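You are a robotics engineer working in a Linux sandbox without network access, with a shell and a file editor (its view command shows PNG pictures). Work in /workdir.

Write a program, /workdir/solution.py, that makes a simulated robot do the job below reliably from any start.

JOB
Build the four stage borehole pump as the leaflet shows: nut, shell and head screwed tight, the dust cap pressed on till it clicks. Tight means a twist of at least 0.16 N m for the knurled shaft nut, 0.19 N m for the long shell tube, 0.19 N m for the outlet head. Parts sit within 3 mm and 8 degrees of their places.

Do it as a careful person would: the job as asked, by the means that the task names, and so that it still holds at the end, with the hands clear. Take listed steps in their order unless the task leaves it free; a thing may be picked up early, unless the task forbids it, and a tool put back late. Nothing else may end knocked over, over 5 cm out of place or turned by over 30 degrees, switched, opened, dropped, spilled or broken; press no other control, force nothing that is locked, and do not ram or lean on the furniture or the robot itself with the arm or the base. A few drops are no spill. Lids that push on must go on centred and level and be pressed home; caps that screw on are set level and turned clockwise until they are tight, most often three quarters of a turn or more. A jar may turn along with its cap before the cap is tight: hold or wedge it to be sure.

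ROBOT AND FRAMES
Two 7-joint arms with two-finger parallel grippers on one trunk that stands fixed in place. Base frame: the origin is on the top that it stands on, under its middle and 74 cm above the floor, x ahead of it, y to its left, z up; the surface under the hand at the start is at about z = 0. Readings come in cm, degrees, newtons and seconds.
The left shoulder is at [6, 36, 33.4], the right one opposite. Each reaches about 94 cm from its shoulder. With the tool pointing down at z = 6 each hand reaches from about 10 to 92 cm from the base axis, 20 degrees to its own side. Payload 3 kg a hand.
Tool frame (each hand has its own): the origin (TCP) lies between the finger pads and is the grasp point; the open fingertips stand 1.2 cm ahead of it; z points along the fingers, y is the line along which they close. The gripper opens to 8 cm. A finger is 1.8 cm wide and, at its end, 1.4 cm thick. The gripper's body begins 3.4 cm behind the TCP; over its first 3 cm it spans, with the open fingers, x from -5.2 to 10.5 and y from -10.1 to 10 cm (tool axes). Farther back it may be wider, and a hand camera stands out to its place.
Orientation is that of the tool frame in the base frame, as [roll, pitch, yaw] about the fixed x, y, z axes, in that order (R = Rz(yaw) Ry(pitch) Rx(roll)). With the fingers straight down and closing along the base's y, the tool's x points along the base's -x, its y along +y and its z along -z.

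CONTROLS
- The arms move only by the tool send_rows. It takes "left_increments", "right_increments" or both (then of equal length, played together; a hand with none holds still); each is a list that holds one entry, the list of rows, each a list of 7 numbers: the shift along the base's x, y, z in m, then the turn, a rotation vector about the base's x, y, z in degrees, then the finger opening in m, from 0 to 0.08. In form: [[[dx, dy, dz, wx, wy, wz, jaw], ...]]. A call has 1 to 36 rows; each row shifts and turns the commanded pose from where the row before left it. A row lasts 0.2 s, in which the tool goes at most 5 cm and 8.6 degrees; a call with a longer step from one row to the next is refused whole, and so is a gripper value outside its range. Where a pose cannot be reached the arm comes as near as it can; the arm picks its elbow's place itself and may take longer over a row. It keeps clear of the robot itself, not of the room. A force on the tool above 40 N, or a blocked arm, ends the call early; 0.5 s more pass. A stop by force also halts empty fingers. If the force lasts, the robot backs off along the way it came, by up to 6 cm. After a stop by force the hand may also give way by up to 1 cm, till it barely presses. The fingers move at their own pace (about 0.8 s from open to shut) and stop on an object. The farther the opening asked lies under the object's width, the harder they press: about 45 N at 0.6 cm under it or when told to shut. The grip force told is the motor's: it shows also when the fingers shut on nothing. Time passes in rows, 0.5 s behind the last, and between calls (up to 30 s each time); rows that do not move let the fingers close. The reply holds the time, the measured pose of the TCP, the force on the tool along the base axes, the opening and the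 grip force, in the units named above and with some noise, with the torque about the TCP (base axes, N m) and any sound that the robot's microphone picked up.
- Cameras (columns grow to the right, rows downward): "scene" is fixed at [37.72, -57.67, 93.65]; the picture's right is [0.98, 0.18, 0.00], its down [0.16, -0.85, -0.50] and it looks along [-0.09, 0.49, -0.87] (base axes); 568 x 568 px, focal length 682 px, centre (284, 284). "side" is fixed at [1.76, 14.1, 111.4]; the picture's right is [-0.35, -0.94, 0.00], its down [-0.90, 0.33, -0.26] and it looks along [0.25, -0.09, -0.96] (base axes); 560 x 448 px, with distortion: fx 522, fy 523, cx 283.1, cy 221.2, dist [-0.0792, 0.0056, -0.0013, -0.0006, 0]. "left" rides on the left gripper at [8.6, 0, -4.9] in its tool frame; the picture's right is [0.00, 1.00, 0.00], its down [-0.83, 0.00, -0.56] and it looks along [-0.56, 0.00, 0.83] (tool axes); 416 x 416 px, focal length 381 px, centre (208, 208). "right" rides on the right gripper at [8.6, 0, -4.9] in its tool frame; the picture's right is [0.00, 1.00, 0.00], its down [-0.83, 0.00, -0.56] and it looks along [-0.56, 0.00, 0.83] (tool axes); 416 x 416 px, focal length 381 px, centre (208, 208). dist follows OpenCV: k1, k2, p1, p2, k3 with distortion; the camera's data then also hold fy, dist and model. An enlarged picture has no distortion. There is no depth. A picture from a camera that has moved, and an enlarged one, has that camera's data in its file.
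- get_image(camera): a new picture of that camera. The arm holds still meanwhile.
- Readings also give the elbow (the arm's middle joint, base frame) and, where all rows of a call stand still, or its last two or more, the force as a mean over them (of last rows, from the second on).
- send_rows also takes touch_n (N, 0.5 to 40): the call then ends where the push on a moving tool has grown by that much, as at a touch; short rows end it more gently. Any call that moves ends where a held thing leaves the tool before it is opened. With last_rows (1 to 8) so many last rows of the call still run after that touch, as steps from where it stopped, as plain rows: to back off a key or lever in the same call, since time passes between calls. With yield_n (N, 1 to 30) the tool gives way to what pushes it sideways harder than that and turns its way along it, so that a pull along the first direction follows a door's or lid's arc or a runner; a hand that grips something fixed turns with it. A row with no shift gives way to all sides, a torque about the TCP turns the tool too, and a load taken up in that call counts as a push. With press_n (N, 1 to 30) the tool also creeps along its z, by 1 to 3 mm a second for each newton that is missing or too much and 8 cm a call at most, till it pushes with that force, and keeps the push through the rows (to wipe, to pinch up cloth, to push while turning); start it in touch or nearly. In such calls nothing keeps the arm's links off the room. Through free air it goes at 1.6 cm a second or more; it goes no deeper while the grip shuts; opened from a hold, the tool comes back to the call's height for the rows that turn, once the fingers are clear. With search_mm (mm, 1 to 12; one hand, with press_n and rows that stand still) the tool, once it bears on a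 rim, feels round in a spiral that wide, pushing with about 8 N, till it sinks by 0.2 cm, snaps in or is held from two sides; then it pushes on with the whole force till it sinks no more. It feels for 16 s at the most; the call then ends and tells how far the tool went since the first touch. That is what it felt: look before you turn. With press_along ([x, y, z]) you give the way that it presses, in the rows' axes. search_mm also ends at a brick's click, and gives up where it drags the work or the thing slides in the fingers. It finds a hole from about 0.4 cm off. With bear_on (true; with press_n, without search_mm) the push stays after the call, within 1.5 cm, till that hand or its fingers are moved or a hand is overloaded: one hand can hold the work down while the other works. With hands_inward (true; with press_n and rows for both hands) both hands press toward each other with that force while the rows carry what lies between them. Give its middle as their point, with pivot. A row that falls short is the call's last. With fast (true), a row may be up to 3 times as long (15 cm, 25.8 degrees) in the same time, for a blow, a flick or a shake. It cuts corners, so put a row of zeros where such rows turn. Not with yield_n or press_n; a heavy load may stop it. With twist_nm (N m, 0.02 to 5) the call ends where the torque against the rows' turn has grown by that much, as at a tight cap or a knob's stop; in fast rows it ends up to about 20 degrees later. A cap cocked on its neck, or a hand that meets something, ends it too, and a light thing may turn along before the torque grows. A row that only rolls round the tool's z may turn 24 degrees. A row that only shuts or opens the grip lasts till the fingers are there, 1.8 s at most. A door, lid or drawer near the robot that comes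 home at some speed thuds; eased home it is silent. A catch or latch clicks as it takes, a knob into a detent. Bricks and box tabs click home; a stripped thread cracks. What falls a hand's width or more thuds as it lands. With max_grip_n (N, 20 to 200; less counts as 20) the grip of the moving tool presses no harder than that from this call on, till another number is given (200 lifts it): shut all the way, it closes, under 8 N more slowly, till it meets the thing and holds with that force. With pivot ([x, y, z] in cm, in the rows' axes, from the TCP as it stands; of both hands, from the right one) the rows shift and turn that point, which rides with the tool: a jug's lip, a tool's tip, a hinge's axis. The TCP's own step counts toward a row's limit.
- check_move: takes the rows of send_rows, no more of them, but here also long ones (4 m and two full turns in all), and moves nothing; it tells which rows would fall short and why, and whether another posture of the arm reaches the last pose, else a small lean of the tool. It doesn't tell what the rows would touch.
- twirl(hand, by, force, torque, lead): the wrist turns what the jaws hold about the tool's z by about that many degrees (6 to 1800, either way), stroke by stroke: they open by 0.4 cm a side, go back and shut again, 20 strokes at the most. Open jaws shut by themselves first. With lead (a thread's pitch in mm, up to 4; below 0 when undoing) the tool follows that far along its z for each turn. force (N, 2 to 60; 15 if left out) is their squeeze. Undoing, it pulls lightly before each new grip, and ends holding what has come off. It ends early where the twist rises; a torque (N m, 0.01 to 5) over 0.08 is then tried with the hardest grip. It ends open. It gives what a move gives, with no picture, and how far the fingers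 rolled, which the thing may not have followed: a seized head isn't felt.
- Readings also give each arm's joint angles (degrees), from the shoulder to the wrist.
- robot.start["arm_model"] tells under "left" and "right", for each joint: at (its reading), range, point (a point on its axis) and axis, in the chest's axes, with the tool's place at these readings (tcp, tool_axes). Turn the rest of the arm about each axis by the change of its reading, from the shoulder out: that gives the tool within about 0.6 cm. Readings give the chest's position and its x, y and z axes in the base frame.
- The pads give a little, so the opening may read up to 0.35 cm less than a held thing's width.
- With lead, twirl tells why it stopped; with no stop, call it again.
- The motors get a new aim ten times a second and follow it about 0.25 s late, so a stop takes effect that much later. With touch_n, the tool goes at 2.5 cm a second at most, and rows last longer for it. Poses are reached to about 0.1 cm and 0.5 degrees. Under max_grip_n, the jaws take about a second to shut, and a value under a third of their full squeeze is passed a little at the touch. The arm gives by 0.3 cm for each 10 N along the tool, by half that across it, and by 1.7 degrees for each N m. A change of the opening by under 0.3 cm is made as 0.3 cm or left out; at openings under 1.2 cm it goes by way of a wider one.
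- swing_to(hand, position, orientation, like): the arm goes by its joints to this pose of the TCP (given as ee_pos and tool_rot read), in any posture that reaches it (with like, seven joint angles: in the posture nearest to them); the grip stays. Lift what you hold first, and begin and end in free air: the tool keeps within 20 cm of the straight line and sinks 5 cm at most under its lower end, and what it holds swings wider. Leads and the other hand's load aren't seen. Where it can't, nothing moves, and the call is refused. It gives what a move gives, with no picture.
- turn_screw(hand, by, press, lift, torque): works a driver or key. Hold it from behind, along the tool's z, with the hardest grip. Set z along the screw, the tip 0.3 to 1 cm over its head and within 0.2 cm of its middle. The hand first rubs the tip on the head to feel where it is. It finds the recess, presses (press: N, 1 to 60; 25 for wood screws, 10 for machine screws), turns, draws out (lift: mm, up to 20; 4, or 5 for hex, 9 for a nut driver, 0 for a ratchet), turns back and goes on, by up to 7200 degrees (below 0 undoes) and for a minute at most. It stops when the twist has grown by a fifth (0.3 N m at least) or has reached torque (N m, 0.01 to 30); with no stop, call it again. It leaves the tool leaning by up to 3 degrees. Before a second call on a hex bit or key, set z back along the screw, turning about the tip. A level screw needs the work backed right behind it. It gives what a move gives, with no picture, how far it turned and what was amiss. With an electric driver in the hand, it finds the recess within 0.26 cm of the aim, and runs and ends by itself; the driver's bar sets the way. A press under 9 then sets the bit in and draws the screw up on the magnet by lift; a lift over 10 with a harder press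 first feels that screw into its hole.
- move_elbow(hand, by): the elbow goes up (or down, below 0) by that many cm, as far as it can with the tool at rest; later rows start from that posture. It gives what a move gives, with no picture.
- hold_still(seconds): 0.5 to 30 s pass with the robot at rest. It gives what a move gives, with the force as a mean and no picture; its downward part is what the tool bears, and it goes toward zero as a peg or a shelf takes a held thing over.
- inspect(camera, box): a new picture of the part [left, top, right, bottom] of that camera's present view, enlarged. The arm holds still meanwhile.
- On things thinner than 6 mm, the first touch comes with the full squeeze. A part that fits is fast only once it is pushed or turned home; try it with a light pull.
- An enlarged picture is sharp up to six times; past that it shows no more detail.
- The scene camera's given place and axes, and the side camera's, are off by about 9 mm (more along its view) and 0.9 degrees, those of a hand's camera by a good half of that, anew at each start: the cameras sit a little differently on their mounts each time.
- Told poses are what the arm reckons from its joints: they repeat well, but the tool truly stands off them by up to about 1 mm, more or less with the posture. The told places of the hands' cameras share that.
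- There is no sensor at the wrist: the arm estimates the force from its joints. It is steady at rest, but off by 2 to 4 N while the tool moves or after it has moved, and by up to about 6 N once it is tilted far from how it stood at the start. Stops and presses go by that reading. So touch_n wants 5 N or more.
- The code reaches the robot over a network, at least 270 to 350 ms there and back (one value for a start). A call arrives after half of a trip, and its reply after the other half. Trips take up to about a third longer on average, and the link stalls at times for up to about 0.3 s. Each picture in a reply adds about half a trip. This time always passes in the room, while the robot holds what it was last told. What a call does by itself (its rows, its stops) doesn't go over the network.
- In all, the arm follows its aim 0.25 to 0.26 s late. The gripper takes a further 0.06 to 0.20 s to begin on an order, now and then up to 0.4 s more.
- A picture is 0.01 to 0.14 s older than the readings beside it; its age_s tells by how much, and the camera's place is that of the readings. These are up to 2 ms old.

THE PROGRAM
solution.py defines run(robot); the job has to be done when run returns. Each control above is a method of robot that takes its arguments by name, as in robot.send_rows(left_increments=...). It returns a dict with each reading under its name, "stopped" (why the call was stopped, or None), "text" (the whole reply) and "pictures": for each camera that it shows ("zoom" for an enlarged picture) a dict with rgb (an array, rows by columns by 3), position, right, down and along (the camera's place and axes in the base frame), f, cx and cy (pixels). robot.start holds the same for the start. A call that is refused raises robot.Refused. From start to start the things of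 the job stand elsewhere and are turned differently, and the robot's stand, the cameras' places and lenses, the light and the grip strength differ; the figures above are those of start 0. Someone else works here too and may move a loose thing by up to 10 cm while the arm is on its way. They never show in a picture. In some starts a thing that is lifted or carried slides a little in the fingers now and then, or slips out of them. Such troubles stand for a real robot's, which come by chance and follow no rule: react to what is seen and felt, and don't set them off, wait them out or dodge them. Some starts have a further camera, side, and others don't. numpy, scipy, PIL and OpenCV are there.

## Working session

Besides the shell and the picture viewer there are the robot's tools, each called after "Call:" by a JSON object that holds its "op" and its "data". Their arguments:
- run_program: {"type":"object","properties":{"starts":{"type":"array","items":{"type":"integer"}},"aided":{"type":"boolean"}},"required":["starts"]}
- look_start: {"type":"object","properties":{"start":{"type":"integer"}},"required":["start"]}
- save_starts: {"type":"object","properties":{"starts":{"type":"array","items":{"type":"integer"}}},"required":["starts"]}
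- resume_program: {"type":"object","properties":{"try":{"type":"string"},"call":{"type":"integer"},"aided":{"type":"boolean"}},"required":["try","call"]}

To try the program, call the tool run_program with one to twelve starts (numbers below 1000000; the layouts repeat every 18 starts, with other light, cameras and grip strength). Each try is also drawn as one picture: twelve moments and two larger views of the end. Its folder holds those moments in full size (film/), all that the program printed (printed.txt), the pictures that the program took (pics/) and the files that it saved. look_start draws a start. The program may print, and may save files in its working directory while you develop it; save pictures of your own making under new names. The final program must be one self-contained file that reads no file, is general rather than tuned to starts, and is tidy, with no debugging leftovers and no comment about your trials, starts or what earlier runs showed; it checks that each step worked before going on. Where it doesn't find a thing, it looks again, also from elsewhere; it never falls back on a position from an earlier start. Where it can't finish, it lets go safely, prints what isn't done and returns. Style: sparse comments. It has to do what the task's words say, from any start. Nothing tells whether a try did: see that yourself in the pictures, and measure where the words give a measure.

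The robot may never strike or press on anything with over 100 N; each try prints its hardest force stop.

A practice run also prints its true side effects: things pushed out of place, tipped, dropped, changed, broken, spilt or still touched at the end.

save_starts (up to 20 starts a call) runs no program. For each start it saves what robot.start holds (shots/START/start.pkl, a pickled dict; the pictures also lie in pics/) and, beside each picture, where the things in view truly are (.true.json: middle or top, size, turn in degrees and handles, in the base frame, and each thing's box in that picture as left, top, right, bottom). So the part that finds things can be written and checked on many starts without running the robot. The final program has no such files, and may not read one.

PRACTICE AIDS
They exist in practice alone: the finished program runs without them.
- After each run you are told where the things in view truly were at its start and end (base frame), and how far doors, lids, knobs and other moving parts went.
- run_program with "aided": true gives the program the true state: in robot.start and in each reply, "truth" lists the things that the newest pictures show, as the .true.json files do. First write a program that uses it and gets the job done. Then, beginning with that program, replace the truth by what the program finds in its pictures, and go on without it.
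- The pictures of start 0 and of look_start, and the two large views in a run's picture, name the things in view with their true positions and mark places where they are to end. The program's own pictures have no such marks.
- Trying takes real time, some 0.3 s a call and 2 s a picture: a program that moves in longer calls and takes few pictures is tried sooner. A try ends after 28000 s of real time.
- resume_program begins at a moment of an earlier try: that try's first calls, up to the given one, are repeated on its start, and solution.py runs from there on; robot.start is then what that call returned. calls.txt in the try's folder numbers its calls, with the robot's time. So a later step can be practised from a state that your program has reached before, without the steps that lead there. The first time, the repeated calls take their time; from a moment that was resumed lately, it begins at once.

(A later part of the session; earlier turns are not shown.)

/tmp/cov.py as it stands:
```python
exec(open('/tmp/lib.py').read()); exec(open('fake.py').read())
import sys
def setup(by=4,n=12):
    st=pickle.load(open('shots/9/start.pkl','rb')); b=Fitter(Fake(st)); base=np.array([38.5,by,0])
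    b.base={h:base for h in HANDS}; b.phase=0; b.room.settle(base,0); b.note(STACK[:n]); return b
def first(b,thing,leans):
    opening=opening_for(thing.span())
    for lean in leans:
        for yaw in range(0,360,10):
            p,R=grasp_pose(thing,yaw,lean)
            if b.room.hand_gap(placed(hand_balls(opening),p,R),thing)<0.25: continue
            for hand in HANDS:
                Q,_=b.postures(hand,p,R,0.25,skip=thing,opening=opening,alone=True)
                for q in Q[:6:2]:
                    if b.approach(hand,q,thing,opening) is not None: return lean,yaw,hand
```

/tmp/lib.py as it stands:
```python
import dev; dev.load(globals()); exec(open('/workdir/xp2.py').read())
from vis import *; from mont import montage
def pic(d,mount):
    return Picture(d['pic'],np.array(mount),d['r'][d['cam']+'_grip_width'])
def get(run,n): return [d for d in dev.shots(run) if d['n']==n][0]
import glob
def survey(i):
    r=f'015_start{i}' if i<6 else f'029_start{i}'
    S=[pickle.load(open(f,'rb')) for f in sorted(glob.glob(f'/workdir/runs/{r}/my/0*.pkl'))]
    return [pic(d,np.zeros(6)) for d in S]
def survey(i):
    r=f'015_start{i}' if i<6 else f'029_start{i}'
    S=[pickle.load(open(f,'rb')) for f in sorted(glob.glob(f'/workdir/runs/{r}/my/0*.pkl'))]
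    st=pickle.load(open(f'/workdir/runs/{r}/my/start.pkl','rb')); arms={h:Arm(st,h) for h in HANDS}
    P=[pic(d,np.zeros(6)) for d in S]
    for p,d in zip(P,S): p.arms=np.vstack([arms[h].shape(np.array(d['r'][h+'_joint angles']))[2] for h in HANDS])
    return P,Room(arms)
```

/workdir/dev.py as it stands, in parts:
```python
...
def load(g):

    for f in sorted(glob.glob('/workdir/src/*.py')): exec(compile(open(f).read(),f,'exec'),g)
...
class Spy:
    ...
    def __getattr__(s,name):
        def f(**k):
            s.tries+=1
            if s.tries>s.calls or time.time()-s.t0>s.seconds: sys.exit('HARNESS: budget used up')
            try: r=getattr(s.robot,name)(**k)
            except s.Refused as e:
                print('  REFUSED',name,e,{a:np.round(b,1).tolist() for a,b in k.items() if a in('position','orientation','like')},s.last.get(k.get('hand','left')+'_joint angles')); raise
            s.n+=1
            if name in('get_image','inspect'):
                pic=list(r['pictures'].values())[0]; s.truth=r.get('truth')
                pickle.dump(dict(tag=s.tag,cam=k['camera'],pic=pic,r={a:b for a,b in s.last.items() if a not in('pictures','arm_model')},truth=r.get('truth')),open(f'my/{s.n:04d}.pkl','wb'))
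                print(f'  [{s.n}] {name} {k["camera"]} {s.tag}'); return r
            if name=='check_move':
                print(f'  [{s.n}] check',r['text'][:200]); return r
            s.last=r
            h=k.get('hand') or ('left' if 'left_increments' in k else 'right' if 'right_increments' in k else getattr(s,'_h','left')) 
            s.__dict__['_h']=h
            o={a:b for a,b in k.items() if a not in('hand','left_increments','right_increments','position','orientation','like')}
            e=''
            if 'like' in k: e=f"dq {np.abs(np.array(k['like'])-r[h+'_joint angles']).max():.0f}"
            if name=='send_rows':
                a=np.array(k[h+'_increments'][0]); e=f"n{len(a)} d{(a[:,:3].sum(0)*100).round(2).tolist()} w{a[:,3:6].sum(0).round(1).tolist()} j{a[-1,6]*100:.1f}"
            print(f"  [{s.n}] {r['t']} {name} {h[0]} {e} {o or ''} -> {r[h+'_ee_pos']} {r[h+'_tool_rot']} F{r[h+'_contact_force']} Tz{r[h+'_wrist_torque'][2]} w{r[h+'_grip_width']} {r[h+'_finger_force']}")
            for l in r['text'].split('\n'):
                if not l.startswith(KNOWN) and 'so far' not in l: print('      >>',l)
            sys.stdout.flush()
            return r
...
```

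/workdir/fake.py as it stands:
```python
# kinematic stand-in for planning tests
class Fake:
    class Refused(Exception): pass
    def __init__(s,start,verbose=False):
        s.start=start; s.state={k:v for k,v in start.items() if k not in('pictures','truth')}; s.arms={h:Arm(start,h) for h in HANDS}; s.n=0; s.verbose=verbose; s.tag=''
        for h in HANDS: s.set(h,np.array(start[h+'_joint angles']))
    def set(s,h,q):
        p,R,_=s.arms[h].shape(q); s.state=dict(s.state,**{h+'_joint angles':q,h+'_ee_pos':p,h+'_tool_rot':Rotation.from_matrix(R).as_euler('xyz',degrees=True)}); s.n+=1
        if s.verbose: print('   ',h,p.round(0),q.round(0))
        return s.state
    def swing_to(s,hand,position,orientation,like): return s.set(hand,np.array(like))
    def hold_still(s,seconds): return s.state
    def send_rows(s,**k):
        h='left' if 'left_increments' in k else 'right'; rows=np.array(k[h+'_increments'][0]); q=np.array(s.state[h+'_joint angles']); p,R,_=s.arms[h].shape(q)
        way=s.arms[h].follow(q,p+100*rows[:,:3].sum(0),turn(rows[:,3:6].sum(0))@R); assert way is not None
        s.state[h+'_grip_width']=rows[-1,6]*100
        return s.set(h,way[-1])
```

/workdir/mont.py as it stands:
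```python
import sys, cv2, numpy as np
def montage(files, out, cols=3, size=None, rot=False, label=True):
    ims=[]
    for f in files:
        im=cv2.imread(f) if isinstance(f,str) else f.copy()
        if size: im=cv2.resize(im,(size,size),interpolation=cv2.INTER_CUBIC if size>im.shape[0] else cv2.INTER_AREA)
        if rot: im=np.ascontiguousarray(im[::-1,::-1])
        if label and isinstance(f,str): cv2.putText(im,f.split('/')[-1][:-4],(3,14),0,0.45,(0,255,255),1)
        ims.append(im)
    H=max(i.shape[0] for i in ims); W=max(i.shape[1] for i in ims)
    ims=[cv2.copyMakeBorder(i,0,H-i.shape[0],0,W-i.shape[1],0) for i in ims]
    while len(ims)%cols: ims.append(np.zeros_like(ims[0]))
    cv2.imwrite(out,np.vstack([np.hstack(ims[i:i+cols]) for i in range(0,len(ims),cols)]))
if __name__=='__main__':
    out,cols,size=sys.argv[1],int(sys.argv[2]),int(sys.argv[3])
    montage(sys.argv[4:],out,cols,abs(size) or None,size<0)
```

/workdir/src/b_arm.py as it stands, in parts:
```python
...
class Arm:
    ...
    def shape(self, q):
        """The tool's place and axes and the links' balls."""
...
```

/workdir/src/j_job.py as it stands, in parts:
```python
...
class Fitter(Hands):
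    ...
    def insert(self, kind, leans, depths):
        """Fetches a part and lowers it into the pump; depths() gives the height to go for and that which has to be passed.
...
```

```bash
cd /workdir && grep -n -v send_rows runs/046_start200/calls.txt | sed -n '/^5[0-9][0-9]:/p' | cut -d: -f2 | tail -32 | tr '\n' ';'; echo; sed -n 545,596p runs/046_start200/calls.txt | tr '\n' ';' | sed 's/send_rows/r/g'; echo; ls runs/046_start200/pics | tail -24 | tr '\n' ' '; cat xp3.py dev.py; cat show.py; cat /tmp/st.py
```

```text
500 979.0 s swing_to;502 984.1 s swing_to;503 986.6 s swing_to;504 987.9 s hold_still;505 988.3 s inspect;506 989.0 s check_move;513 1003.3 s swing_to;514 1004.6 s hold_still;515 1004.9 s get_image;522 1078.1 s twirl;525 1158.1 s twirl;536 1182.4 s twirl;547 1208.3 s twirl;561 1246.9 s twirl;573 1275.0 s twirl;584 1302.3 s twirl;595 1329.3 s twirl;
545 1193.5 s r;546 1194.5 s r;547 1208.3 s twirl;548 1209.5 s r;549 1210.8 s r;550 1212.0 s r;551 1213.3 s r;552 1214.5 s r;553 1215.8 s r;554 1217.0 s r;555 1218.3 s r;556 1219.4 s r;557 1220.4 s r;558 1221.5 s r;559 1222.5 s r;560 1223.5 s r;561 1246.9 s twirl;562 1248.2 s r;563 1249.4 s r;564 1250.7 s r;565 1252.0 s r;566 1253.2 s r;567 1254.4 s r;568 1255.6 s r;569 1256.8 s r;570 1257.9 s r;571 1258.9 s r;572 1259.9 s r;573 1275.0 s twirl;574 1276.4 s r;575 1277.6 s r;576 1278.9 s r;577 1280.2 s r;578 1281.3 s r;579 1282.6 s r;580 1283.8 s r;581 1285.2 s r;582 1286.3 s r;583 1287.3 s r;584 1302.3 s twirl;585 1303.8 s r;586 1305.0 s r;587 1306.2 s r;588 1307.5 s r;589 1308.7 s r;590 1309.9 s r;591 1311.2 s r;592 1312.5 s r;593 1313.5 s r;594 1314.6 s r;595 1329.3 s twirl;596 1330.7 s r;
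541_left.json 541_left.png 545_left.json 545_left.png 556_zoom.json 556_zoom.png 566_right.json 566_right.png 663_zoom.json 663_zoom.png 666_zoom.json 666_zoom.png 678_zoom.json 678_zoom.png 681_zoom.json 681_zoom.png 692_zoom.json 692_zoom.png 695_zoom.json 695_zoom.png 706_zoom.json 706_zoom.png 710_zoom.json 710_zoom.png # development harness: logs, state snapshots and truth beside the real program
import pickle,time,traceback
np.set_printoptions(precision=2,suppress=True,linewidth=170)
KEEP=('mount','base','base_yaw','phase','hand','held','fitted','span','aim','jaw','load','room','axis','yaw','pump')
LONG={'sleeve':'sleeve','bowl':'bowl','impeller':'impeller','diffuser':'diffuser','bearing':'bearing','nut':'nut','tube':'tube','head':'head','valve':'valve','cap':'cap'}
def save(b,label):
    def flat(t): return t and {k:v for k,v in vars(t).items() if k!='shape'}
    d={k:getattr(b,k) for k in KEEP if k not in('room','held','empty','pump')}
    d['room']={k:v for k,v in vars(b.room).items() if k not in('arms','things')}; d['things']=[flat(t) for t in b.room.things]; d['held']=flat(b.held)
    d['arm_model']=b.robot.start['arm_model']
    pickle.dump(d,open(f'my/state_{b.robot.n:04d}.pk','wb')); print(f'## state {b.robot.n} {label} t={b.last["t"]} real={time.time()-b.robot.t0:.0f} cpu={time.process_time():.0f}')
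def restore(robot,f):
    d=pickle.load(open(f,'rb')); robot.start['arm_model']=d.pop('arm_model'); b=Fitter(robot)
    def thing(t):
        if t: u=Thing(t['kind'],t['p'],t['R']); vars(u).update(t); return u
    vars(b.room).update(d.pop('room')); b.room.things=[thing(t) for t in d.pop('things')]; b.held=thing(d.pop('held')); vars(b).update(d)
    b.note(b.fitted); return b
def tr(b,kind,near=None):
    T=[t for t in getattr(b.robot,'__dict__').get('truth') or [] if kind in t['name'] and 'centre' in t]
    if near is not None: T=sorted(T,key=lambda t:np.linalg.norm(t['centre']-near))[:1]
    for t in T: print('    TRUE',t['name'],t['centre'],t['yaw'],t.get('tilt'),t.get('foot_top_z'))
def hook(cls,name,before=None,after=None):
    f=getattr(cls,name)
    def g(self,*a,**k):
        if before: before(self,*a)
        r=f(self,*a,**k)
        if after: after(self,*a)
        return r
    setattr(cls,name,g)
def tag(b,kind,*a): b.robot.tag=kind; save(b,kind)
hook(Fitter,'insert',tag); hook(Fitter,'unscrew_tube',lambda b:tag(b,'unscrew'))
hook(Eyes,'study',None,lambda b,g:tr(b,g.kind,g.middle()))
hook(Fitter,'measure',None,lambda b,kind,seat,high:tr(b,kind,b.base[b.hand]+(seat+SHAPES[kind].height/2)*UP))
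hook(Hands,'in_hand',None,lambda b,p:b.held.kind in('tube','impeller') and tr(b,b.held.kind,b.pose(b.hand)[0]))
hook(Hands,'take',lambda b,t,g:t.kind=='tube' and print('    tube end',t.R[:,2]))
_Trouble=Trouble.__init__
def guarded(robot,f,calls=3000,seconds=5000):
    con=dev.tofile(); robot=dev.Spy(robot,calls=calls,seconds=seconds)
    try: f(robot)
    except BaseException: traceback.print_exc(file=sys.stdout)
    print('## end',robot.n,f'real={time.time()-robot.t0:.0f} cpu={time.process_time():.0f}'); sys.stdout.flush()
    L=open('my/log.txt').read().splitlines(); sys.stdout=con
    print('\n'.join([l for l in L if l.startswith(('amiss','Trying','The ','Something','Stopped','Not fitted','The pump','Traceback','## end')) or 'heard' in l][-14:]))
_run=run
def run(robot): guarded(robot,_run)
import os,glob,pickle,time,sys,numpy as np,cv2
def source():
    return ''.join(open(f).read() for f in sorted(glob.glob('/workdir/src/*.py')))
def load(g):

    for f in sorted(glob.glob('/workdir/src/*.py')): exec(compile(open(f).read(),f,'exec'),g)
KNOWN=('t:','left_','right_','chest ','left joints','right joints')
def tofile():
    os.makedirs('my',exist_ok=True); out=sys.stdout; sys.stdout=open('my/log.txt','w',buffering=1); return out
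class Spy:
    """Logs every call and keeps the pictures."""
    def __init__(s,robot,quiet=False,calls=400,seconds=900):
        s.calls=calls; s.seconds=seconds; s.tries=0; import signal; signal.signal(signal.SIGALRM,lambda *a:sys.exit('HARNESS: real time is up')); signal.alarm(seconds+120)
        s.robot=robot; s.start=robot.start; s.Refused=robot.Refused; s.n=0; s.last=robot.start; s.tag=''; s.quiet=quiet; s.t0=time.time()
        os.makedirs('my',exist_ok=True); pickle.dump(robot.start,open('my/start.pkl','wb'))
    def __getattr__(s,name):
        def f(**k):
            s.tries+=1
            if s.tries>s.calls or time.time()-s.t0>s.seconds: sys.exit('HARNESS: budget used up')
            try: r=getattr(s.robot,name)(**k)
            except s.Refused as e:
                print('  REFUSED',name,e,{a:np.round(b,1).tolist() for a,b in k.items() if a in('position','orientation','like')},s.last.get(k.get('hand','left')+'_joint angles')); raise
            s.n+=1
            if name in('get_image','inspect'):
                pic=list(r['pictures'].values())[0]; s.truth=r.get('truth')
                pickle.dump(dict(tag=s.tag,cam=k['camera'],pic=pic,r={a:b for a,b in s.last.items() if a not in('pictures','arm_model')},truth=r.get('truth')),open(f'my/{s.n:04d}.pkl','wb'))
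                print(f'  [{s.n}] {name} {k["camera"]} {s.tag}'); return r
            if name=='check_move':
                print(f'  [{s.n}] check',r['text'][:200]); return r
            s.last=r
            h=k.get('hand') or ('left' if 'left_increments' in k else 'right' if 'right_increments' in k else getattr(s,'_h','left')) 
            s.__dict__['_h']=h
            o={a:b for a,b in k.items() if a not in('hand','left_increments','right_increments','position','orientation','like')}
            e=''
            if 'like' in k: e=f"dq {np.abs(np.array(k['like'])-r[h+'_joint angles']).max():.0f}"
            if name=='send_rows':
                a=np.array(k[h+'_increments'][0]); e=f"n{len(a)} d{(a[:,:3].sum(0)*100).round(2).tolist()} w{a[:,3:6].sum(0).round(1).tolist()} j{a[-1,6]*100:.1f}"
            print(f"  [{s.n}] {r['t']} {name} {h[0]} {e} {o or ''} -> {r[h+'_ee_pos']} {r[h+'_tool_rot']} F{r[h+'_contact_force']} Tz{r[h+'_wrist_torque'][2]} w{r[h+'_grip_width']} {r[h+'_finger_force']}")
            for l in r['text'].split('\n'):
                if not l.startswith(KNOWN) and 'so far' not in l: print('      >>',l)
            sys.stdout.flush()
            return r
        if name.startswith('_'): raise AttributeError(name)
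        return f
def shots(run):
    out=[]
    for f in sorted(glob.glob(f'/workdir/runs/{run}*/my/0*.pkl')):
        d=pickle.load(open(f,'rb')); d['n']=int(f[-8:-4]); d['file']=f; out.append(d)
    return out
import dev,cv2,numpy as np,sys,re
from mont import montage
run,pat=sys.argv[1],sys.argv[2]; cols=int(sys.argv[3]) if len(sys.argv)>3 else 4; size=int(sys.argv[4]) if len(sys.argv)>4 else 350
S=[d for d in dev.shots(run) if re.search(pat,f"{d['n']}:{d['tag']}")]
def im(d,g=1.3):
    a=d['pic']['rgb'][...,::-1]; a=(255*(a/255.)**(1/g)).astype('u1').copy(); cv2.putText(a,f"{d['n']} {d['tag']}",(4,16),0,.6,(0,255,255),2); return a
print(len(S)); montage([im(d) for d in S[:30]],'v/a.png',cols,size)
exec(open('/tmp/lib.py').read()); exec(open('fake.py').read())
_r=run
exec(open('xp3.py').read().split('def tr(')[0])
def load_state(run,n=None):
    fs=sorted(glob.glob(f'runs/{run}/my/state_*.pk')); f=fs[-1] if n is None else [x for x in fs if int(x[-7:-3])<=n][-1]
    st=pickle.load(open(f'runs/{run}/my/start.pkl','rb')); r=Fake(st)
    k=int(f[-7:-3]); d=[x for x in sorted(glob.glob(f'runs/{run}/my/0*.pkl')) if int(x[-8:-4])<=k][-1]
    d=pickle.load(open(d,'rb'))
    b=restore(r,f)
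    for h in HANDS: r.set(h,np.array(d['r'][h+'_joint angles']))
    b.last=r.state; return b
```

```bash
cd /workdir && cat > solution.py <<'EOF'
import numpy as np
def run(robot):
    def show(tag,r): print(tag,r['t'],r['right_ee_pos'],r['right_tool_rot'],'T',r['right_wrist_torque'],'F',r['right_contact_force'],'w',r['right_grip_width'],r['right_finger_force'],r['stopped'])
    r=robot.start; print(r['text'][-700:]); show('start',r); print(r['right_joint angles'])
    def rows(rs,**k):
        return robot.send_rows(right_increments=[rs],**k)
    r=rows([[0,0,0,0,0,0,0]],max_grip_n=200); show('shut',r)
    for i in range(10):
        r=rows([[0,0,0,0,0,-1.0,0]]*2); show('turn',r)
    r=rows([[0,0,0,0,0,0,0.0366]]); show('open',r)
    r=robot.hold_still(seconds=1); show('still',r)
    for i in range(2):
        r=rows([[0,0,0,0,0,-1.0,0.0366]]*2); show('free',r)
EOF
```

```text
(no output)
```

Call:
{"op": "resume_program", "data": {"try": "046_start200", "call": 525}}

```text
start 200: the program ran to its end; ended at 1178 s after 15 calls; force stops 0; side effects: none; picture: runs/047_start200/film.png
truly, at the start (base frame, cm): strainer sleeve middle [45.0, 16.4, 1.4], turned -25.0 degrees; stage bowl middle [37.5, -15.0, 0.8], turned -173.0 degrees; stage impeller middle [48.2, 7.1, 0.9], turned -45.0 degrees; diffuser plate middle [18.1, 14.0, 0.5], turned -101.0 degrees; stage bowl middle [32.1, 13.7, 0.8], turned -161.0 degrees; stage impeller middle [44.6, -24.3, 0.9], turned 128.0 degrees; diffuser plate middle [23.9, 29.0, 0.5], turned 62.0 degrees; stage bowl middle [7.7, 19.4, 0.8], turned 169.0 degrees; stage impeller middle [48.6, -6.9, 0.9], turned 140.0 degrees; diffuser plate middle [10.8, -18.8, 0.5], turned -47.0 degrees; stage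 bowl middle [55.5, 27.2, 0.8], turned 91.0 degrees; stage impeller middle [44.2, -34.3, 0.9], turned 6.0 degrees; diffuser plate middle [17.1, -5.9, 0.5], turned 138.0 degrees; top bearing middle [46.3, -15.7, 0.7], turned 139.0 degrees; check valve middle [25.7, -6.4, 2.1], turned -83.0 degrees; knurled shaft nut middle [43.7, 26.2, 0.6], turned -17.0 degrees
truly, at the end (base frame, cm): strainer sleeve middle [38.5, -1.0, 4.4], turned -97.0 degrees; stage bowl middle [38.5, -1.0, 7.6], turned -152.0 degrees; stage impeller middle [38.5, -1.0, 8.2], turned -32.0 degrees; diffuser plate middle [38.5, -1.0, 8.7], turned -82.0 degrees; stage bowl middle [38.5, -1.1, 11.9], turned -172.0 degrees; stage impeller middle [38.5, -1.0, 10.4], turned 91.0 degrees; diffuser plate middle [38.5, -1.0, 13.0], turned 91.0 degrees; stage bowl middle [38.5, -1.1, 14.1], turned -149.0 degrees; stage impeller middle [38.5, -1.0, 14.7], turned 151.0 degrees; diffuser plate middle [38.6, -1.0, 10.8], turned -87.0 degrees; stage bowl middle [38.5, -1.0, 9.8], turned 1.0 degrees; stage impeller middle [38.5, -1.0, 12.6], turned 30.0 degrees; diffuser plate middle [38.5, -1.0, 15.2], turned 168.0 degrees; top bearing middle [38.5, -1.0, 16.2], turned 89.0 degrees; check valve middle [25.7, -6.4, 2.1], turned -83.0 degrees; knurled shaft nut middle [38.5, -1.0, 17.7], turned -77.0 degrees
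-20.2]
left_elbow: [-3.78, 36.0, 64.59]
right_ee_pos: [38.48, -1.02, 18.29]
right_tool_rot: [179.9, 0.2, -136.9]
right_contact_force: [-1.9, 1.9, 2.1]
right_mean force: [-1.89, 2.0, 2.16]
right_wrist_torque: [-0.07, -0.25, -0.26]
right_grip_width: 3.58
right_finger_force: 0.0
right_joint angles: [24.5, 1.9, 22.5, 141.4, -1.1, 36.6, 4.8]
right_elbow: [12.61, -29.49, 64.71]
chest position: [-0.01, 0.02, 33.39]
chest axes: [[1.0, 0.0, 0.0], [0.0, 1.0, 0.0], [0.0, 0.0, 1.0]]
head pan, tilt: [2.0, 66.0]
fingers rolled: 1044.0
strokes: 8
stopped: the twist at the wrist rose to the torque asked for
start 1158.1 [38.48, -1.02, 18.29] [179.9, 0.2, -136.9] T [-0.07, -0.25, -0.26] F [-1.9, 1.9, 2.1] w 3.58 0.0 the twist at the wrist rose to the torque asked for
[24.5, 1.9, 22.5, 141.4, -1.1, 36.6, 4.8]
shut 1159.5 [38.48, -1.02, 18.29] [179.9, 0.2, -137.0] T [-0.09, -0.26, -0.27] F [-1.8, 2.2, 2.1] w 2.27 24.5 None
turn 1160.7 [38.48, -1.02, 18.29] [179.9, 0.2, -138.4] T [-0.14, -0.4, 0.02] F [-2.6, 2.0, 2.3] w 2.27 23.9 None
turn 1162.0 [38.48, -1.02, 18.29] [179.9, 0.2, -140.5] T [-0.03, -0.36, 0.02] F [-2.1, 2.3, 2.0] w 2.27 23.3 None
turn 1163.2 [38.48, -1.02, 18.28] [179.9, 0.2, -142.5] T [-0.02, -0.22, 0.01] F [-1.2, 1.6, 3.0] w 2.27 24.0 None
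turn 1164.5 [38.48, -1.02, 18.28] [179.9, 0.2, -144.5] T [-0.14, -0.13, 0.02] F [-1.0, 2.2, 2.5] w 2.27 24.5 None
turn 1165.7 [38.49, -1.02, 18.28] [179.9, 0.3, -146.2] T [0.03, -0.25, 0.15] F [-1.0, 1.1, 2.1] w 2.27 24.0 None
turn 1167.1 [38.49, -1.01, 18.28] [179.9, 0.3, -148.3] T [-0.14, -0.06, 0.12] F [0.7, 1.7, 2.1] w 2.3 24.4 None
turn 1168.4 [38.5, -1.01, 18.28] [179.9, 0.3, -150.5] T [-0.09, -0.29, 0.04] F [-0.8, 2.1, 1.2] w 2.32 23.8 None
turn 1169.6 [38.5, -1.01, 18.28] [-180.0, 0.3, -152.4] T [-0.24, -0.37, -0.02] F [-1.9, 2.9, 0.9] w 2.35 24.5 None
turn 1170.8 [38.5, -1.01, 18.28] [-180.0, 0.3, -154.5] T [-0.26, -0.4, -0.02] F [-1.8, 2.2, 1.0] w 2.38 24.4 None
turn 1172.0 [38.5, -1.02, 18.28] [180.0, 0.3, -156.4] T [-0.13, -0.26, 0.04] F [-1.9, 1.6, 1.8] w 2.38 24.4 None
open 1173.3 [38.5, -1.02, 18.27] [180.0, 0.3, -157.0] T [-0.1, -0.25, -0.23] F [-2.0, 1.7, 1.4] w 3.7 0.0 None
still 1175.2 [38.5, -1.02, 18.28] [180.0, 0.3, -157.0] T [-0.1, -0.27, -0.23] F [-2.1, 1.7, 1.5] w 3.7 0.1 None
free 1176.4 [38.5, -1.02, 18.27] [180.0, 0.3, -158.9] T [-0.24, -0.22, -0.32] F [-2.1, 2.4, 1.6] w 3.7 0.0 None
free 1177.7 [38.5, -1.02, 18.26] [-180.0, 0.3, -161.0] T [-0.29, -0.13, -0.4] F [-1.5, 2.9, 0.8] w 3.7 0.0 None
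```

```bash
cd /workdir && cp keep/sol_a.py solution.py; for d in runs/04[34]_start*/my/log.txt; do echo -n "$(echo $d | cut -d/ -f2): "; grep -E '^(withstands|twirled)' $d | awk '{printf "%s ", ($1=="twirled") ? "|"$2" "$3 : "("$2","$3")"}'; echo; done; grep -B14 -m1 '^withstands' runs/044_start77/my/log.txt | cut -c1-200
```

```text
043_start16: 
044_start74: |nut 17.51 |nut 17.05 |nut 16.97 (0.7,0.13) |tube 5.94 |tube 5.91 (0.97,0.26) 
044_start77: |nut 17.63 |nut 17.22 |nut 17.09 (0.62,0.21) |tube 5.98 (0.86,0.05) |tube 6.05 (0.69,0.11) |head 18.58 (0.76,0.01) 
044_start78: |nut 17.39 |nut 17.1 |nut 16.98 (0.49,0.0) |tube 5.93 (0.72,0.04) |head 18.67 (0.72,0.07) 
044_start79: |nut 17.5 |nut 17.04 |nut 16.96 (0.65,0.1) |tube 5.87 (0.64,0.01) |head 18.61 |head 18.49 (0.52,0.19) 
044_start81: |nut 17.4 |nut 16.85 |nut 16.83 (0.47,0.01) 
044_start82: |nut 17.45 |nut 17.1 |nut 16.94 (0.43,-0.08) |tube 5.89 |tube 5.79 (0.89,-0.14) |tube 6.05 |tube 5.99 (0.96,-0.02) |head 18.53 |head 18.46 (1.16,0.05) 
044_start84: |nut 17.45 |nut 17.03 |nut 16.98 (0.53,0.24) |tube 5.93 (0.52,0.22) |tube 5.88 (1.19,0.15) |head 18.66 |head 18.6 (0.68,0.19) 
044_start85: |nut 17.41 |nut 16.9 |nut 16.83 (0.59,0.15) |tube 6.07 |tube 5.97 (0.91,0.05) |tube 6.05 |tube 5.98 (0.53,0.11) |head 18.55 (1.08,0.03) 
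044_start87: |nut 17.5 |nut 17.11 |nut 16.9 (0.3,-0.12) |nut 16.85 (0.38,-0.02) |tube 5.91 |tube 5.84 (0.75,-0.1) |tube 6.09 |tube 6.08 (0.64,-0.12) |head 18.67 |head 18.65 (0.57,-0.01) 
044_start88: |nut 17.44 |nut 17.07 |nut 17.06 (0.55,0.0) |tube 6.1 |tube 6.02 (1.05,0.1) |head 18.8 (0.53,0.21) 
  [588] 1191.5 send_rows r n1 d[0.04, 0.04, -0.02] w[0.1, 0.1, -0.0] j3.7  -> [38.42, 13.91, 18.54] [-180.0, 0.1, 138.8] F[0.3, 1.3, 0.1] Tz-0.09 w3.57 0.0
  [589] 1192.5 send_rows r n1 d[0.02, 0.06, -0.01] w[0.1, 0.1, -0.0] j3.7  -> [38.51, 14.04, 18.54] [-180.0, 0.1, 138.8] F[0.0, 1.2, 1.7] Tz-0.02 w3.57 0.1
  [590] 1193.5 send_rows r n1 d[-0.05, -0.05, -0.01] w[0.1, 0.1, -0.0] j3.7  -> [38.38, 14.04, 18.44] [-180.0, 0.1, 138.8] F[-0.8, 0.1, -0.1] Tz-0.09 w3.57 0.0
  [591] 1216.1 twirl r  {'by': 583.2958723681247, 'force': 20, 'torque': 0.22, 'lead': 1.25} -> [38.47, 13.95, 18.4] [179.9, -0.1, -118.3] F[0.3, 0.2, -2.7] Tz0.02 w3.57 0.1
      >> fingers rolled: 64.0
      >> strokes: 3
      >> stopped: the twist at the wrist rose to the torque asked for
twirled nut 17.09
  [592] 1217.3 send_rows r n1 d[0.0, 0.0, 0.0] w[0.0, 0.0, 0.0] j0.0 {'max_grip_n': 200} -> [38.47, 13.95, 18.4] [179.9, -0.1, -118.3] F[0.2, 0.2, -2.5] Tz0.01 w2.28 26.4
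  [593] 1218.5 send_rows r n2 d[0.0, 0.0, 0.0] w[0.0, 0.0, -2.0] j0.0  -> [38.48, 13.96, 18.4] [179.9, -0.1, -119.7] F[0.8, 0.2, -0.8] Tz0.24 w2.28 26.2
  [594] 1219.7 send_rows r n2 d[0.0, 0.0, 0.0] w[0.0, 0.0, -2.0] j0.0  -> [38.48, 13.96, 18.4] [179.9, 0.0, -121.8] F[-1.0, 0.1, -1.7] Tz0.38 w2.28 25.5
  [595] 1220.9 send_rows r n2 d[0.0, 0.0, 0.0] w[0.0, 0.0, -2.0] j0.0  -> [38.48, 13.98, 18.4] [179.9, 0.0, -123.8] F[0.4, -1.2, -0.9] Tz0.43 w2.28 25.8
  [596] 1222.0 send_rows r n2 d[0.0, 0.0, 0.0] w[0.0, 0.0, -2.0] j0.0  -> [38.48, 13.98, 18.4] [-180.0, 0.0, -125.8] F[-0.9, 2.5, -1.8] Tz0.62 w2.31 25.6
  [597] 1223.4 send_rows r n1 d[0.0, 0.0, 0.0] w[0.0, 0.0, 0.0] j3.7  -> [38.48, 13.97, 18.39] [180.0, 0.0, -126.3] F[0.2, 1.5, -0.8] Tz0.21 w3.69 0.1
withstands 0.62 0.21
```

```bash
cd /workdir && cat > /tmp/v.py <<'EOF'
import glob,json,sys,cv2,numpy as np
sys.path.insert(0,'/workdir')
from mont import montage
run=sys.argv[1]; P=np.array(eval(sys.argv[2])); lo=int(sys.argv[3]); hi=int(sys.argv[4])
ims=[]
for f in sorted(glob.glob(f'runs/{run}/pics/*.json'),key=lambda f:int(f.split('/')[-1].split('_')[0])):
    n=int(f.split('/')[-1].split('_')[0])
    if not lo<=n<=hi: continue
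    d=json.load(open(f)); 
    if 'position' not in d: continue
    v=P-np.array(d['position']); z=v@d['along']; u=d['cx']+d['f']*(v@d['right'])/z; w=d['cy']+d['f']*(v@d['down'])/z
    a=cv2.imread(f[:-4]+'png')
    if z>0 and 0<u<a.shape[1] and 0<w<a.shape[0]:
        a=(255*(a/255.)**(1/1.3)).astype('u1'); cv2.circle(a,(int(u),int(w)),int(d['f']*3.5/z),(0,0,255),1); cv2.putText(a,f.split('/')[-1][:-5],(4,16),0,.6,(0,255,255),2); ims.append(a); print(n,np.round(d['position']),end='; ')
montage(ims[:8],'v/a.png',4,380)
EOF
python3 /tmp/v.py 046_start203 "[2,17,0.9]" 450 900; cat /tmp/sim.py | head -60
```

```text
585 [59.  2. 40.]; 623 [25. 26. 46.]; 668 [12. -0. 44.]; exec(open('/tmp/cov.py').read())
import time
D=pickle.load(open('keep/things.pkl','rb'))
def leans_for(kind,seat):
    if kind in('nut','tube','head','valve','cap'): return LEVEL
    return STEEP if kind == 'impeller' or seat > 13 else DEEP if seat < 11.5 else dict.fromkeys(STEEP, 3.0) | DEEP
def layout(L,n=0):
    base,T=D[L]; b=setup(base[1],n); b.base_yaw=base[3]; b.room.settle(base[:3],base[3]); b.note(STACK[:n]); b.room.things=[Thing(*t) for t in T]; return b
ALL=STACK+[('nut',17.05),('tube',5.9),('head',18.5),('valve',19.3),('cap',22.2)]
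def sim(L):
    b=layout(L); t0=time.time(); notes=[]
    for n,(kind,seat) in enumerate(ALL):
        b.note(ALL[:n]); wanted=[t for t in b.room.things if t.kind==kind]
        leans=leans_for(kind,seat); c=b.choose(wanted,{l:x+REGRASP for l,x in STEEP.items()}|leans); tag='regrasp '*bool(c and c[0].upright() and c[1].lean not in leans)
        if not c:
            notes.append(f'NONE {kind} {[t.middle()[:2].round(1).tolist() for t in wanted]}'); b.room.things.remove(wanted[0]); continue
        t,g=c
        if g[0]>3 or tag: notes.append(f'{tag}{kind} {t.middle()[:2].round().tolist()} c{g[0]:.1f} {g[1][0]} y{g[2]:.0f} l{g[3]}')
        b.room.things.remove(t); b.hand=g[1]
    print(L,f'{time.time()-t0:.0f}s','; '.join(notes),flush=True)
```

View /workdir/v/a.png

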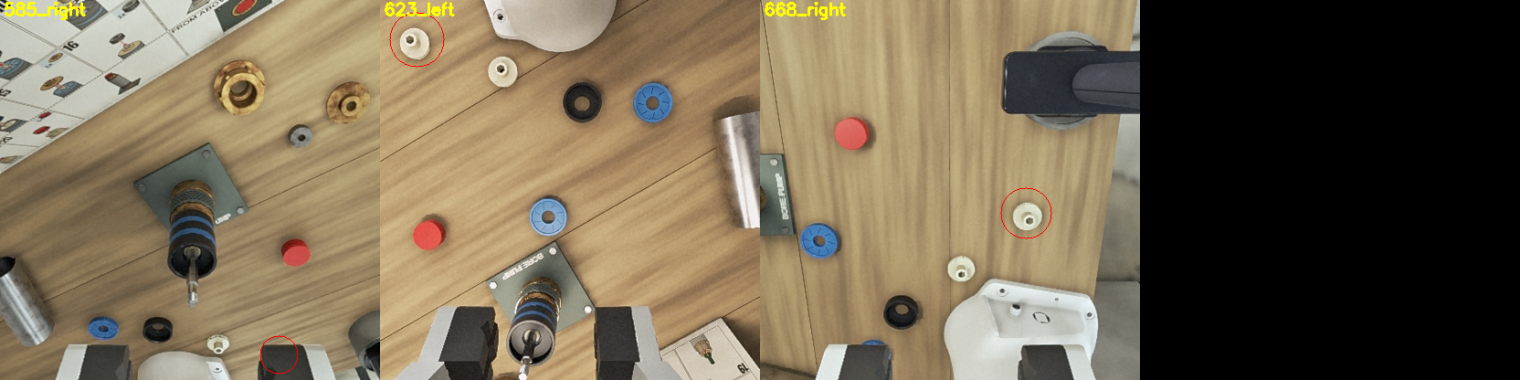

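```bash
cd /workdir && cat /tmp/cov.py | head -30; cat /tmp/lib.py; cat fake.py | head -50; python3 - <<'EOF'
import glob,json,numpy as np
out=[]
for f in sorted(glob.glob('runs/046_start203/pics/*.json'),key=lambda f:int(f.split('/')[-1].split('_')[0])):
    n=int(f.split('/')[-1].split('_')[0]); d=json.load(open(f))
    if 'position' in d and 560<n<760:
        p=np.array(d['position']); a=np.array(d['along']); g=p-a*p[2]/a[2]
        out.append(f"{f.split('/')[-1][:-5]} {g[:2].round().astype(int).tolist()} h{p[2]:.0f}")
print('; '.join(out))
EOF
```

```text
exec(open('/tmp/lib.py').read()); exec(open('fake.py').read())
import sys
def setup(by=4,n=12):
    st=pickle.load(open('shots/9/start.pkl','rb')); b=Fitter(Fake(st)); base=np.array([38.5,by,0])
    b.base={h:base for h in HANDS}; b.phase=0; b.room.settle(base,0); b.note(STACK[:n]); return b
def first(b,thing,leans):
    opening=opening_for(thing.span())
    for lean in leans:
        for yaw in range(0,360,10):
            p,R=grasp_pose(thing,yaw,lean)
            if b.room.hand_gap(placed(hand_balls(opening),p,R),thing)<0.25: continue
            for hand in HANDS:
                Q,_=b.postures(hand,p,R,0.25,skip=thing,opening=opening,alone=True)
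                for q in Q[:6:2]:
                    if b.approach(hand,q,thing,opening) is not None: return lean,yaw,hand
import dev; dev.load(globals()); exec(open('/workdir/xp2.py').read())
from vis import *; from mont import montage
def pic(d,mount):
    return Picture(d['pic'],np.array(mount),d['r'][d['cam']+'_grip_width'])
def get(run,n): return [d for d in dev.shots(run) if d['n']==n][0]
import glob
def survey(i):
    r=f'015_start{i}' if i<6 else f'029_start{i}'
    S=[pickle.load(open(f,'rb')) for f in sorted(glob.glob(f'/workdir/runs/{r}/my/0*.pkl'))]
    return [pic(d,np.zeros(6)) for d in S]
def survey(i):
    r=f'015_start{i}' if i<6 else f'029_start{i}'
    S=[pickle.load(open(f,'rb')) for f in sorted(glob.glob(f'/workdir/runs/{r}/my/0*.pkl'))]
    st=pickle.load(open(f'/workdir/runs/{r}/my/start.pkl','rb')); arms={h:Arm(st,h) for h in HANDS}
    P=[pic(d,np.zeros(6)) for d in S]
    for p,d in zip(P,S): p.arms=np.vstack([arms[h].shape(np.array(d['r'][h+'_joint angles']))[2] for h in HANDS])
    return P,Room(arms)
# kinematic stand-in for planning tests
class Fake:
    class Refused(Exception): pass
    def __init__(s,start,verbose=False):
        s.start=start; s.state={k:v for k,v in start.items() if k not in('pictures','truth')}; s.arms={h:Arm(start,h) for h in HANDS}; s.n=0; s.verbose=verbose; s.tag=''
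        for h in HANDS: s.set(h,np.array(start[h+'_joint angles']))
    def set(s,h,q):
        p,R,_=s.arms[h].shape(q); s.state=dict(s.state,**{h+'_joint angles':q,h+'_ee_pos':p,h+'_tool_rot':Rotation.from_matrix(R).as_euler('xyz',degrees=True)}); s.n+=1
        if s.verbose: print('   ',h,p.round(0),q.round(0))
        return s.state
    def swing_to(s,hand,position,orientation,like): return s.set(hand,np.array(like))
    def hold_still(s,seconds): return s.state
    def send_rows(s,**k):
        h='left' if 'left_increments' in k else 'right'; rows=np.array(k[h+'_increments'][0]); q=np.array(s.state[h+'_joint angles']); p,R,_=s.arms[h].shape(q)
        way=s.arms[h].follow(q,p+100*rows[:,:3].sum(0),turn(rows[:,3:6].sum(0))@R); assert way is not None
        s.state[h+'_grip_width']=rows[-1,6]*100
        return s.set(h,way[-1])
563_zoom [56, -32] h20; 566_right [44, -42] h46; 569_zoom [47, -45] h19; 572_zoom [46, -46] h19; 575_right [30, -50] h46; 579_zoom [46, 27] h31; 582_zoom [30, 25] h31; 585_right [39, 14] h40; 589_left [42, 14] h44; 592_zoom [54, -1] h20; 595_zoom [54, 0] h20; 598_left [46, 2] h46; 602_zoom [33, 13] h23; 606_zoom [35, 13] h18; 610_zoom [66, -11] h18; 613_left [39, 14] h35; 617_zoom [44, 46] h19; 620_zoom [45, 45] h19; 623_left [28, 24] h46; 628_right [26, 0] h46; 632_zoom [38, 8] h19; 636_zoom [37, 8] h19; 639_zoom [20, -2] h20; 642_zoom [20, -3] h20; 647_left [54, 32] h46; 650_zoom [42, 18] h22; 654_zoom [42, 17] h17; 659_zoom [54, 10] h20; 663_zoom [54, 12] h20; 668_right [12, 14] h44; 671_right [42, -14] h46; 674_zoom [57, -8] h20; 677_zoom [57, -10] h20; 680_zoom [61, -7] h18; 685_zoom [9, 30] h10; 693_zoom [7, 28] h10; 700_zoom [9, 31] h9; 709_zoom [10, 26] h17; 719_left [30, 23] h32; 727_zoom [37, 3] h27; 730_zoom [27, 12] h27; 738_zoom [24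, 40] h17; 749_right [35, 7] h31; 756_zoom [45, 24] h27; 759_zoom [50, 12] h27
```

```bash
cd /workdir && sed -n 28,103p src/e_parts.py; sed -n 1,75p src/g_find.py
```

```text
    'nut': Shape(ring(0.44, 1.23, 0, 1.2)),
    'tube': Shape(ring(2.53, 2.74, 0, TUBE_LENGTH)),
    'head': Shape([(0.88, 0), (2.48, 0), (2.48, 0.8), (2.74, 0.8), (2.74, 1.36), (2.1, 1.36), (2.1, 4.2), (1.46, 4.2), (1.35, 4.1),
                   (1.35, 1.4), (0.88, 1.4)]),
    'valve': Shape([(0, 0), (0.8, 0), (0.8, 0.6), (1.21, 0.6), (1.21, 0.92), (0.6, 0.92), (0.6, 4.19), (0, 4.19)]),
    'cap': Shape([(0, 0), (1.3, 0), (1.3, 0.5), (1.85, 0.5), (1.85, 2.07), (0, 2.07)]),
}
# The width between the pads, and how high over the part's foot the fingers end.
GRIPS = {'sleeve': (5.4, 1.4), 'bowl': (4.92, 0.35), 'impeller': (1.6, 0.75), 'diffuser': (4.92, 0.2), 'bearing': (2.2, 0.68),
         'nut': (2.46, 0.2), 'tube': (5.48, TUBE_LENGTH - 2.6), 'head': (4.5, 2.0), 'valve': (1.2, 3.1), 'cap': (3.7, 0.8)}
# The width and the height at which a part is taken that does not stand upright, and the tilts at which it may lie.
WAISTS = {'sleeve': (5.4, 1.4, 90), 'bowl': (4.92, 0.9, 90, 180), 'impeller': (3.7, 0.3, 90, 131, 180), 'nut': (2.46, 0.6, 90),
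          'diffuser': (4.92, 0.6, 90, 180), 'bearing': (4.7, 0.35, 144, 180), 'tube': (5.48, TUBE_LENGTH - 1.4, 90),
          'head': (5.48, 1.1, 103, 180), 'valve': (1.2, 2.9, 100), 'cap': (3.7, 1.3, 90, 180)}


def hexagon(phase):
    top = polygon(0.52, HEX_TOP, phase=phase)
    return top + [(a, a * [1, 1, 0] + SEAT * UP) for a, _ in top]


def pump_shape(parts=(), phase=None):
    """The base with the parts (kind, height) that are on it."""
    outlines = [outline + [0, z] for kind, z in parts for outline in SHAPES[kind].outlines]
    return Shape(BASE_OUTLINE, SHAFT_OUTLINE, *outlines, lines=PLATE + ([] if phase is None else hexagon(phase)), core=0.45)


class Thing:
    """A part; p is the middle of its foot, the z of R its axis. While it is held, both are in the tool frame."""

    def __init__(self, kind, p, R=np.eye(3)):
        self.kind, self.shape, self.p, self.R = kind, SHAPES[kind], np.array(p, float), R
        self.either_way = kind in ('tube', 'sleeve', 'nut')
        self.studied, self.floor = False, 0.0

    def middle(self):
        return self.p + self.R[:, 2] * self.shape.height / 2

    def tilt(self):
        return np.degrees(np.arccos(np.clip(self.R[2, 2], -1, 1)))

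    def upright(self):
        return self.tilt() < 4

    def span(self):
        return (GRIPS if self.upright() else WAISTS)[self.kind][0]

    def bearing(self):
        return np.degrees(np.arctan2(self.R[1, 2], self.R[0, 2]))

    def swap_ends(self):
        self.p, self.R = self.p + self.shape.height * self.R[:, 2], self.R * [1, -1, -1]

    def balls(self):
        r, h = self.shape.radius, self.shape.height
        size = min(r, h / 2, 1.4)
        levels = np.linspace(size, h - size, int((h - 2 * size) / size + 1.9))
        return np.array([[*(self.p + self.R @ ((r - size) * heading(a) + z * UP)), size + 0.2]
                         for a in range(0, 360, 60) for z in levels])

    def overlaps(self, other):
        return any(np.hypot(x - u, y - v) < 0.6 * (r + s) for x, y, r, _ in self.posts() for u, v, s, _ in other.posts())

    def posts(self):
        r, h = self.shape.radius, self.shape.height
        top = self.middle()[2] + self.shape.sag(self.R * [1, -1, -1])
        if abs(self.R[2, 2]) > 0.95:
            return [(*self.middle()[:2], r, top)]
        ends = np.linspace(min(r / 2, h / 2), max(h - r / 2, h / 2), int(h / r) + 1)
        return [(*(self.p + t * self.R[:, 2])[:2], 1.1 * r, top) for t in ends]


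def resting(kind, middle, tilt, bearing):
    R, shape = turn([0, 0, bearing]) @ turn([0, tilt, 0]), SHAPES[kind]
    return Thing(kind, np.r_[middle[:2], shape.sag(R)] - R[:, 2] * shape.height / 2, R)

# ---------------------------------------------------------------- finding things

# Bounds of red and of blue against green, and the radius and height at which a part shows its colour.
GREY, BRASS = ((-0.055, 0.09), (-0.15, 0.06)), ((-0.01, 0.3), (-0.3, -0.06))
FACES = {'sleeve': (BRASS, 1.0, 1.4), 'bowl': (GREY, 1.6, 0.5), 'impeller': (GREY, 1.35, 0.6), 'nut': (GREY, 0.85, 1.2),
         'tube': (GREY, 2.63, TUBE_LENGTH), 'bearing': (BRASS, 1.7, 0.5), 'head': (BRASS, 1.8, 4.2),
         'diffuser': (((-1, -0.045), (0.05, 1)), 1.6, 0.75), 'valve': (((-1, -0.07), (-1, -0.03)), 0.3, 4.19),
         'cap': (((0.12, 2), (-0.07, 0.1)), 1.0, 2.07)}
NEEDED = dict.fromkeys(SHAPES, 1) | {'bowl': 4, 'impeller': 4, 'diffuser': 4}


def sight(picture, shape, pose, *covers):
    """pose(x) is the shape's pose in the base frame."""
    return Sight(picture, shape, lambda x: picture.relative(*pose(x)), covers)


def locate(thing, picture, spins=(0,)):
    """Fits a thing on the bench to a picture; returns it so placed, with how well the picture bears it out."""
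    def pose(x):
        R = turn([0, 0, x[3]]) @ thing.R
        return x[:3] - R[:, 2] * thing.shape.height / 2, R

    edges, reaches = sight(picture, thing.shape, pose), (0.4, 0.25, 0.15, 0.08, 0.04, 0.03)
    middles = [thing.middle() + slide * thing.R[:, 2] for slide in ((-1, 0, 1) if thing.kind == 'tube' and thing.tilt() > 45 else (0,))]
    x, support = max((fit([edges], [*middle, spin], [1, 1, 0.03, 20], reaches) for middle in middles for spin in spins),
                     key=lambda result: result[1])
    return Thing(thing.kind, *pose(x)), support


def tinted(kind, face, picture):
    bench = np.median(picture.tone[::4, ::4], (0, 1))
    if kind == 'impeller' and face[1] < 1.1 * bench[1] or kind == 'bowl' and face[1] > 1.35 * bench[1]:
        return False
    return all(low < value < high for value, (low, high) in zip((face[::2] - face[1]) / (face[1] + bench[1]), FACES[kind][0]))


def coloured(thing, picture):
    """Whether a picture has the colour of an upright part where that stands, and the bench round it."""
    def colour(radius, z):
        return np.median(picture.sample(picture.project(thing.p + [radius * heading(a) + z * UP for a in range(0, 360, 15)])), 0)

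    def like_bench(rgb):
        return np.log(rgb[2] / rgb[0] * bench[0] / bench[2]) < 0.22

    _, radius, z = FACES[thing.kind]
    face, bench = colour(radius, z), np.median(picture.tone[::4, ::4], (0, 1))
    if thing.kind == 'sleeve':
        return like_bench(face)
    if thing.kind in ('nut', 'impeller') and not like_bench(colour(thing.shape.radius + 0.35, z)):
        return False
    return tinted(thing.kind, face, picture)


def plausible(thing, picture):
    """Whether a part in any pose has its colour in a picture; steel mirrors what is round it."""
    face = np.median(picture.sample(picture.project(thing.p + thing.shape.body @ thing.R.T)), 0)
    return thing.kind in ('sleeve', 'tube', 'nut') or tinted(thing.kind, face, picture)


class Plan:
    """A picture redrawn as a map of the bench, in which outlines are voted for."""

    def __init__(self, picture, scale=6, half=36):
        self.picture, self.scale = picture, scale
        steps = np.arange(-half * scale, half * scale) / scale
        self.places = picture.ground(picture.centre, 0) + np.stack(np.meshgrid(steps, steps, [0], indexing='ij'), -1)[:, :, 0]
        pixels = picture.project(self.places)
        fingers = picture.behind_fingers((self.places[::4, ::4].reshape(-1, 3) - picture.p) @ picture.R).reshape(len(steps) // 4, -1)
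        tone = np.log(picture.sample(pixels))
        shown = picture.inside(pixels) & ~ndimage.binary_dilation(fingers, iterations=2).repeat(4, 0).repeat(4, 1)
        dx, dy = np.gradient(tone, axis=(0, 1))
        # Edge directions as doubled angles, so that both senses of a contrast add up.
        self.edges = np.dstack([dot(dx, dx) - dot(dy, dy), 2 * dot(dx, dy)]) * (shown / (dot(dx, dx) + dot(dy, dy) + 0.08 ** 2))[..., None]
        coolness = tone[..., 2] - tone[..., 0]
        self.grey = np.clip((coolness - np.median(coolness[shown]) - 0.08) / 0.15, 0, 1) * shown
```

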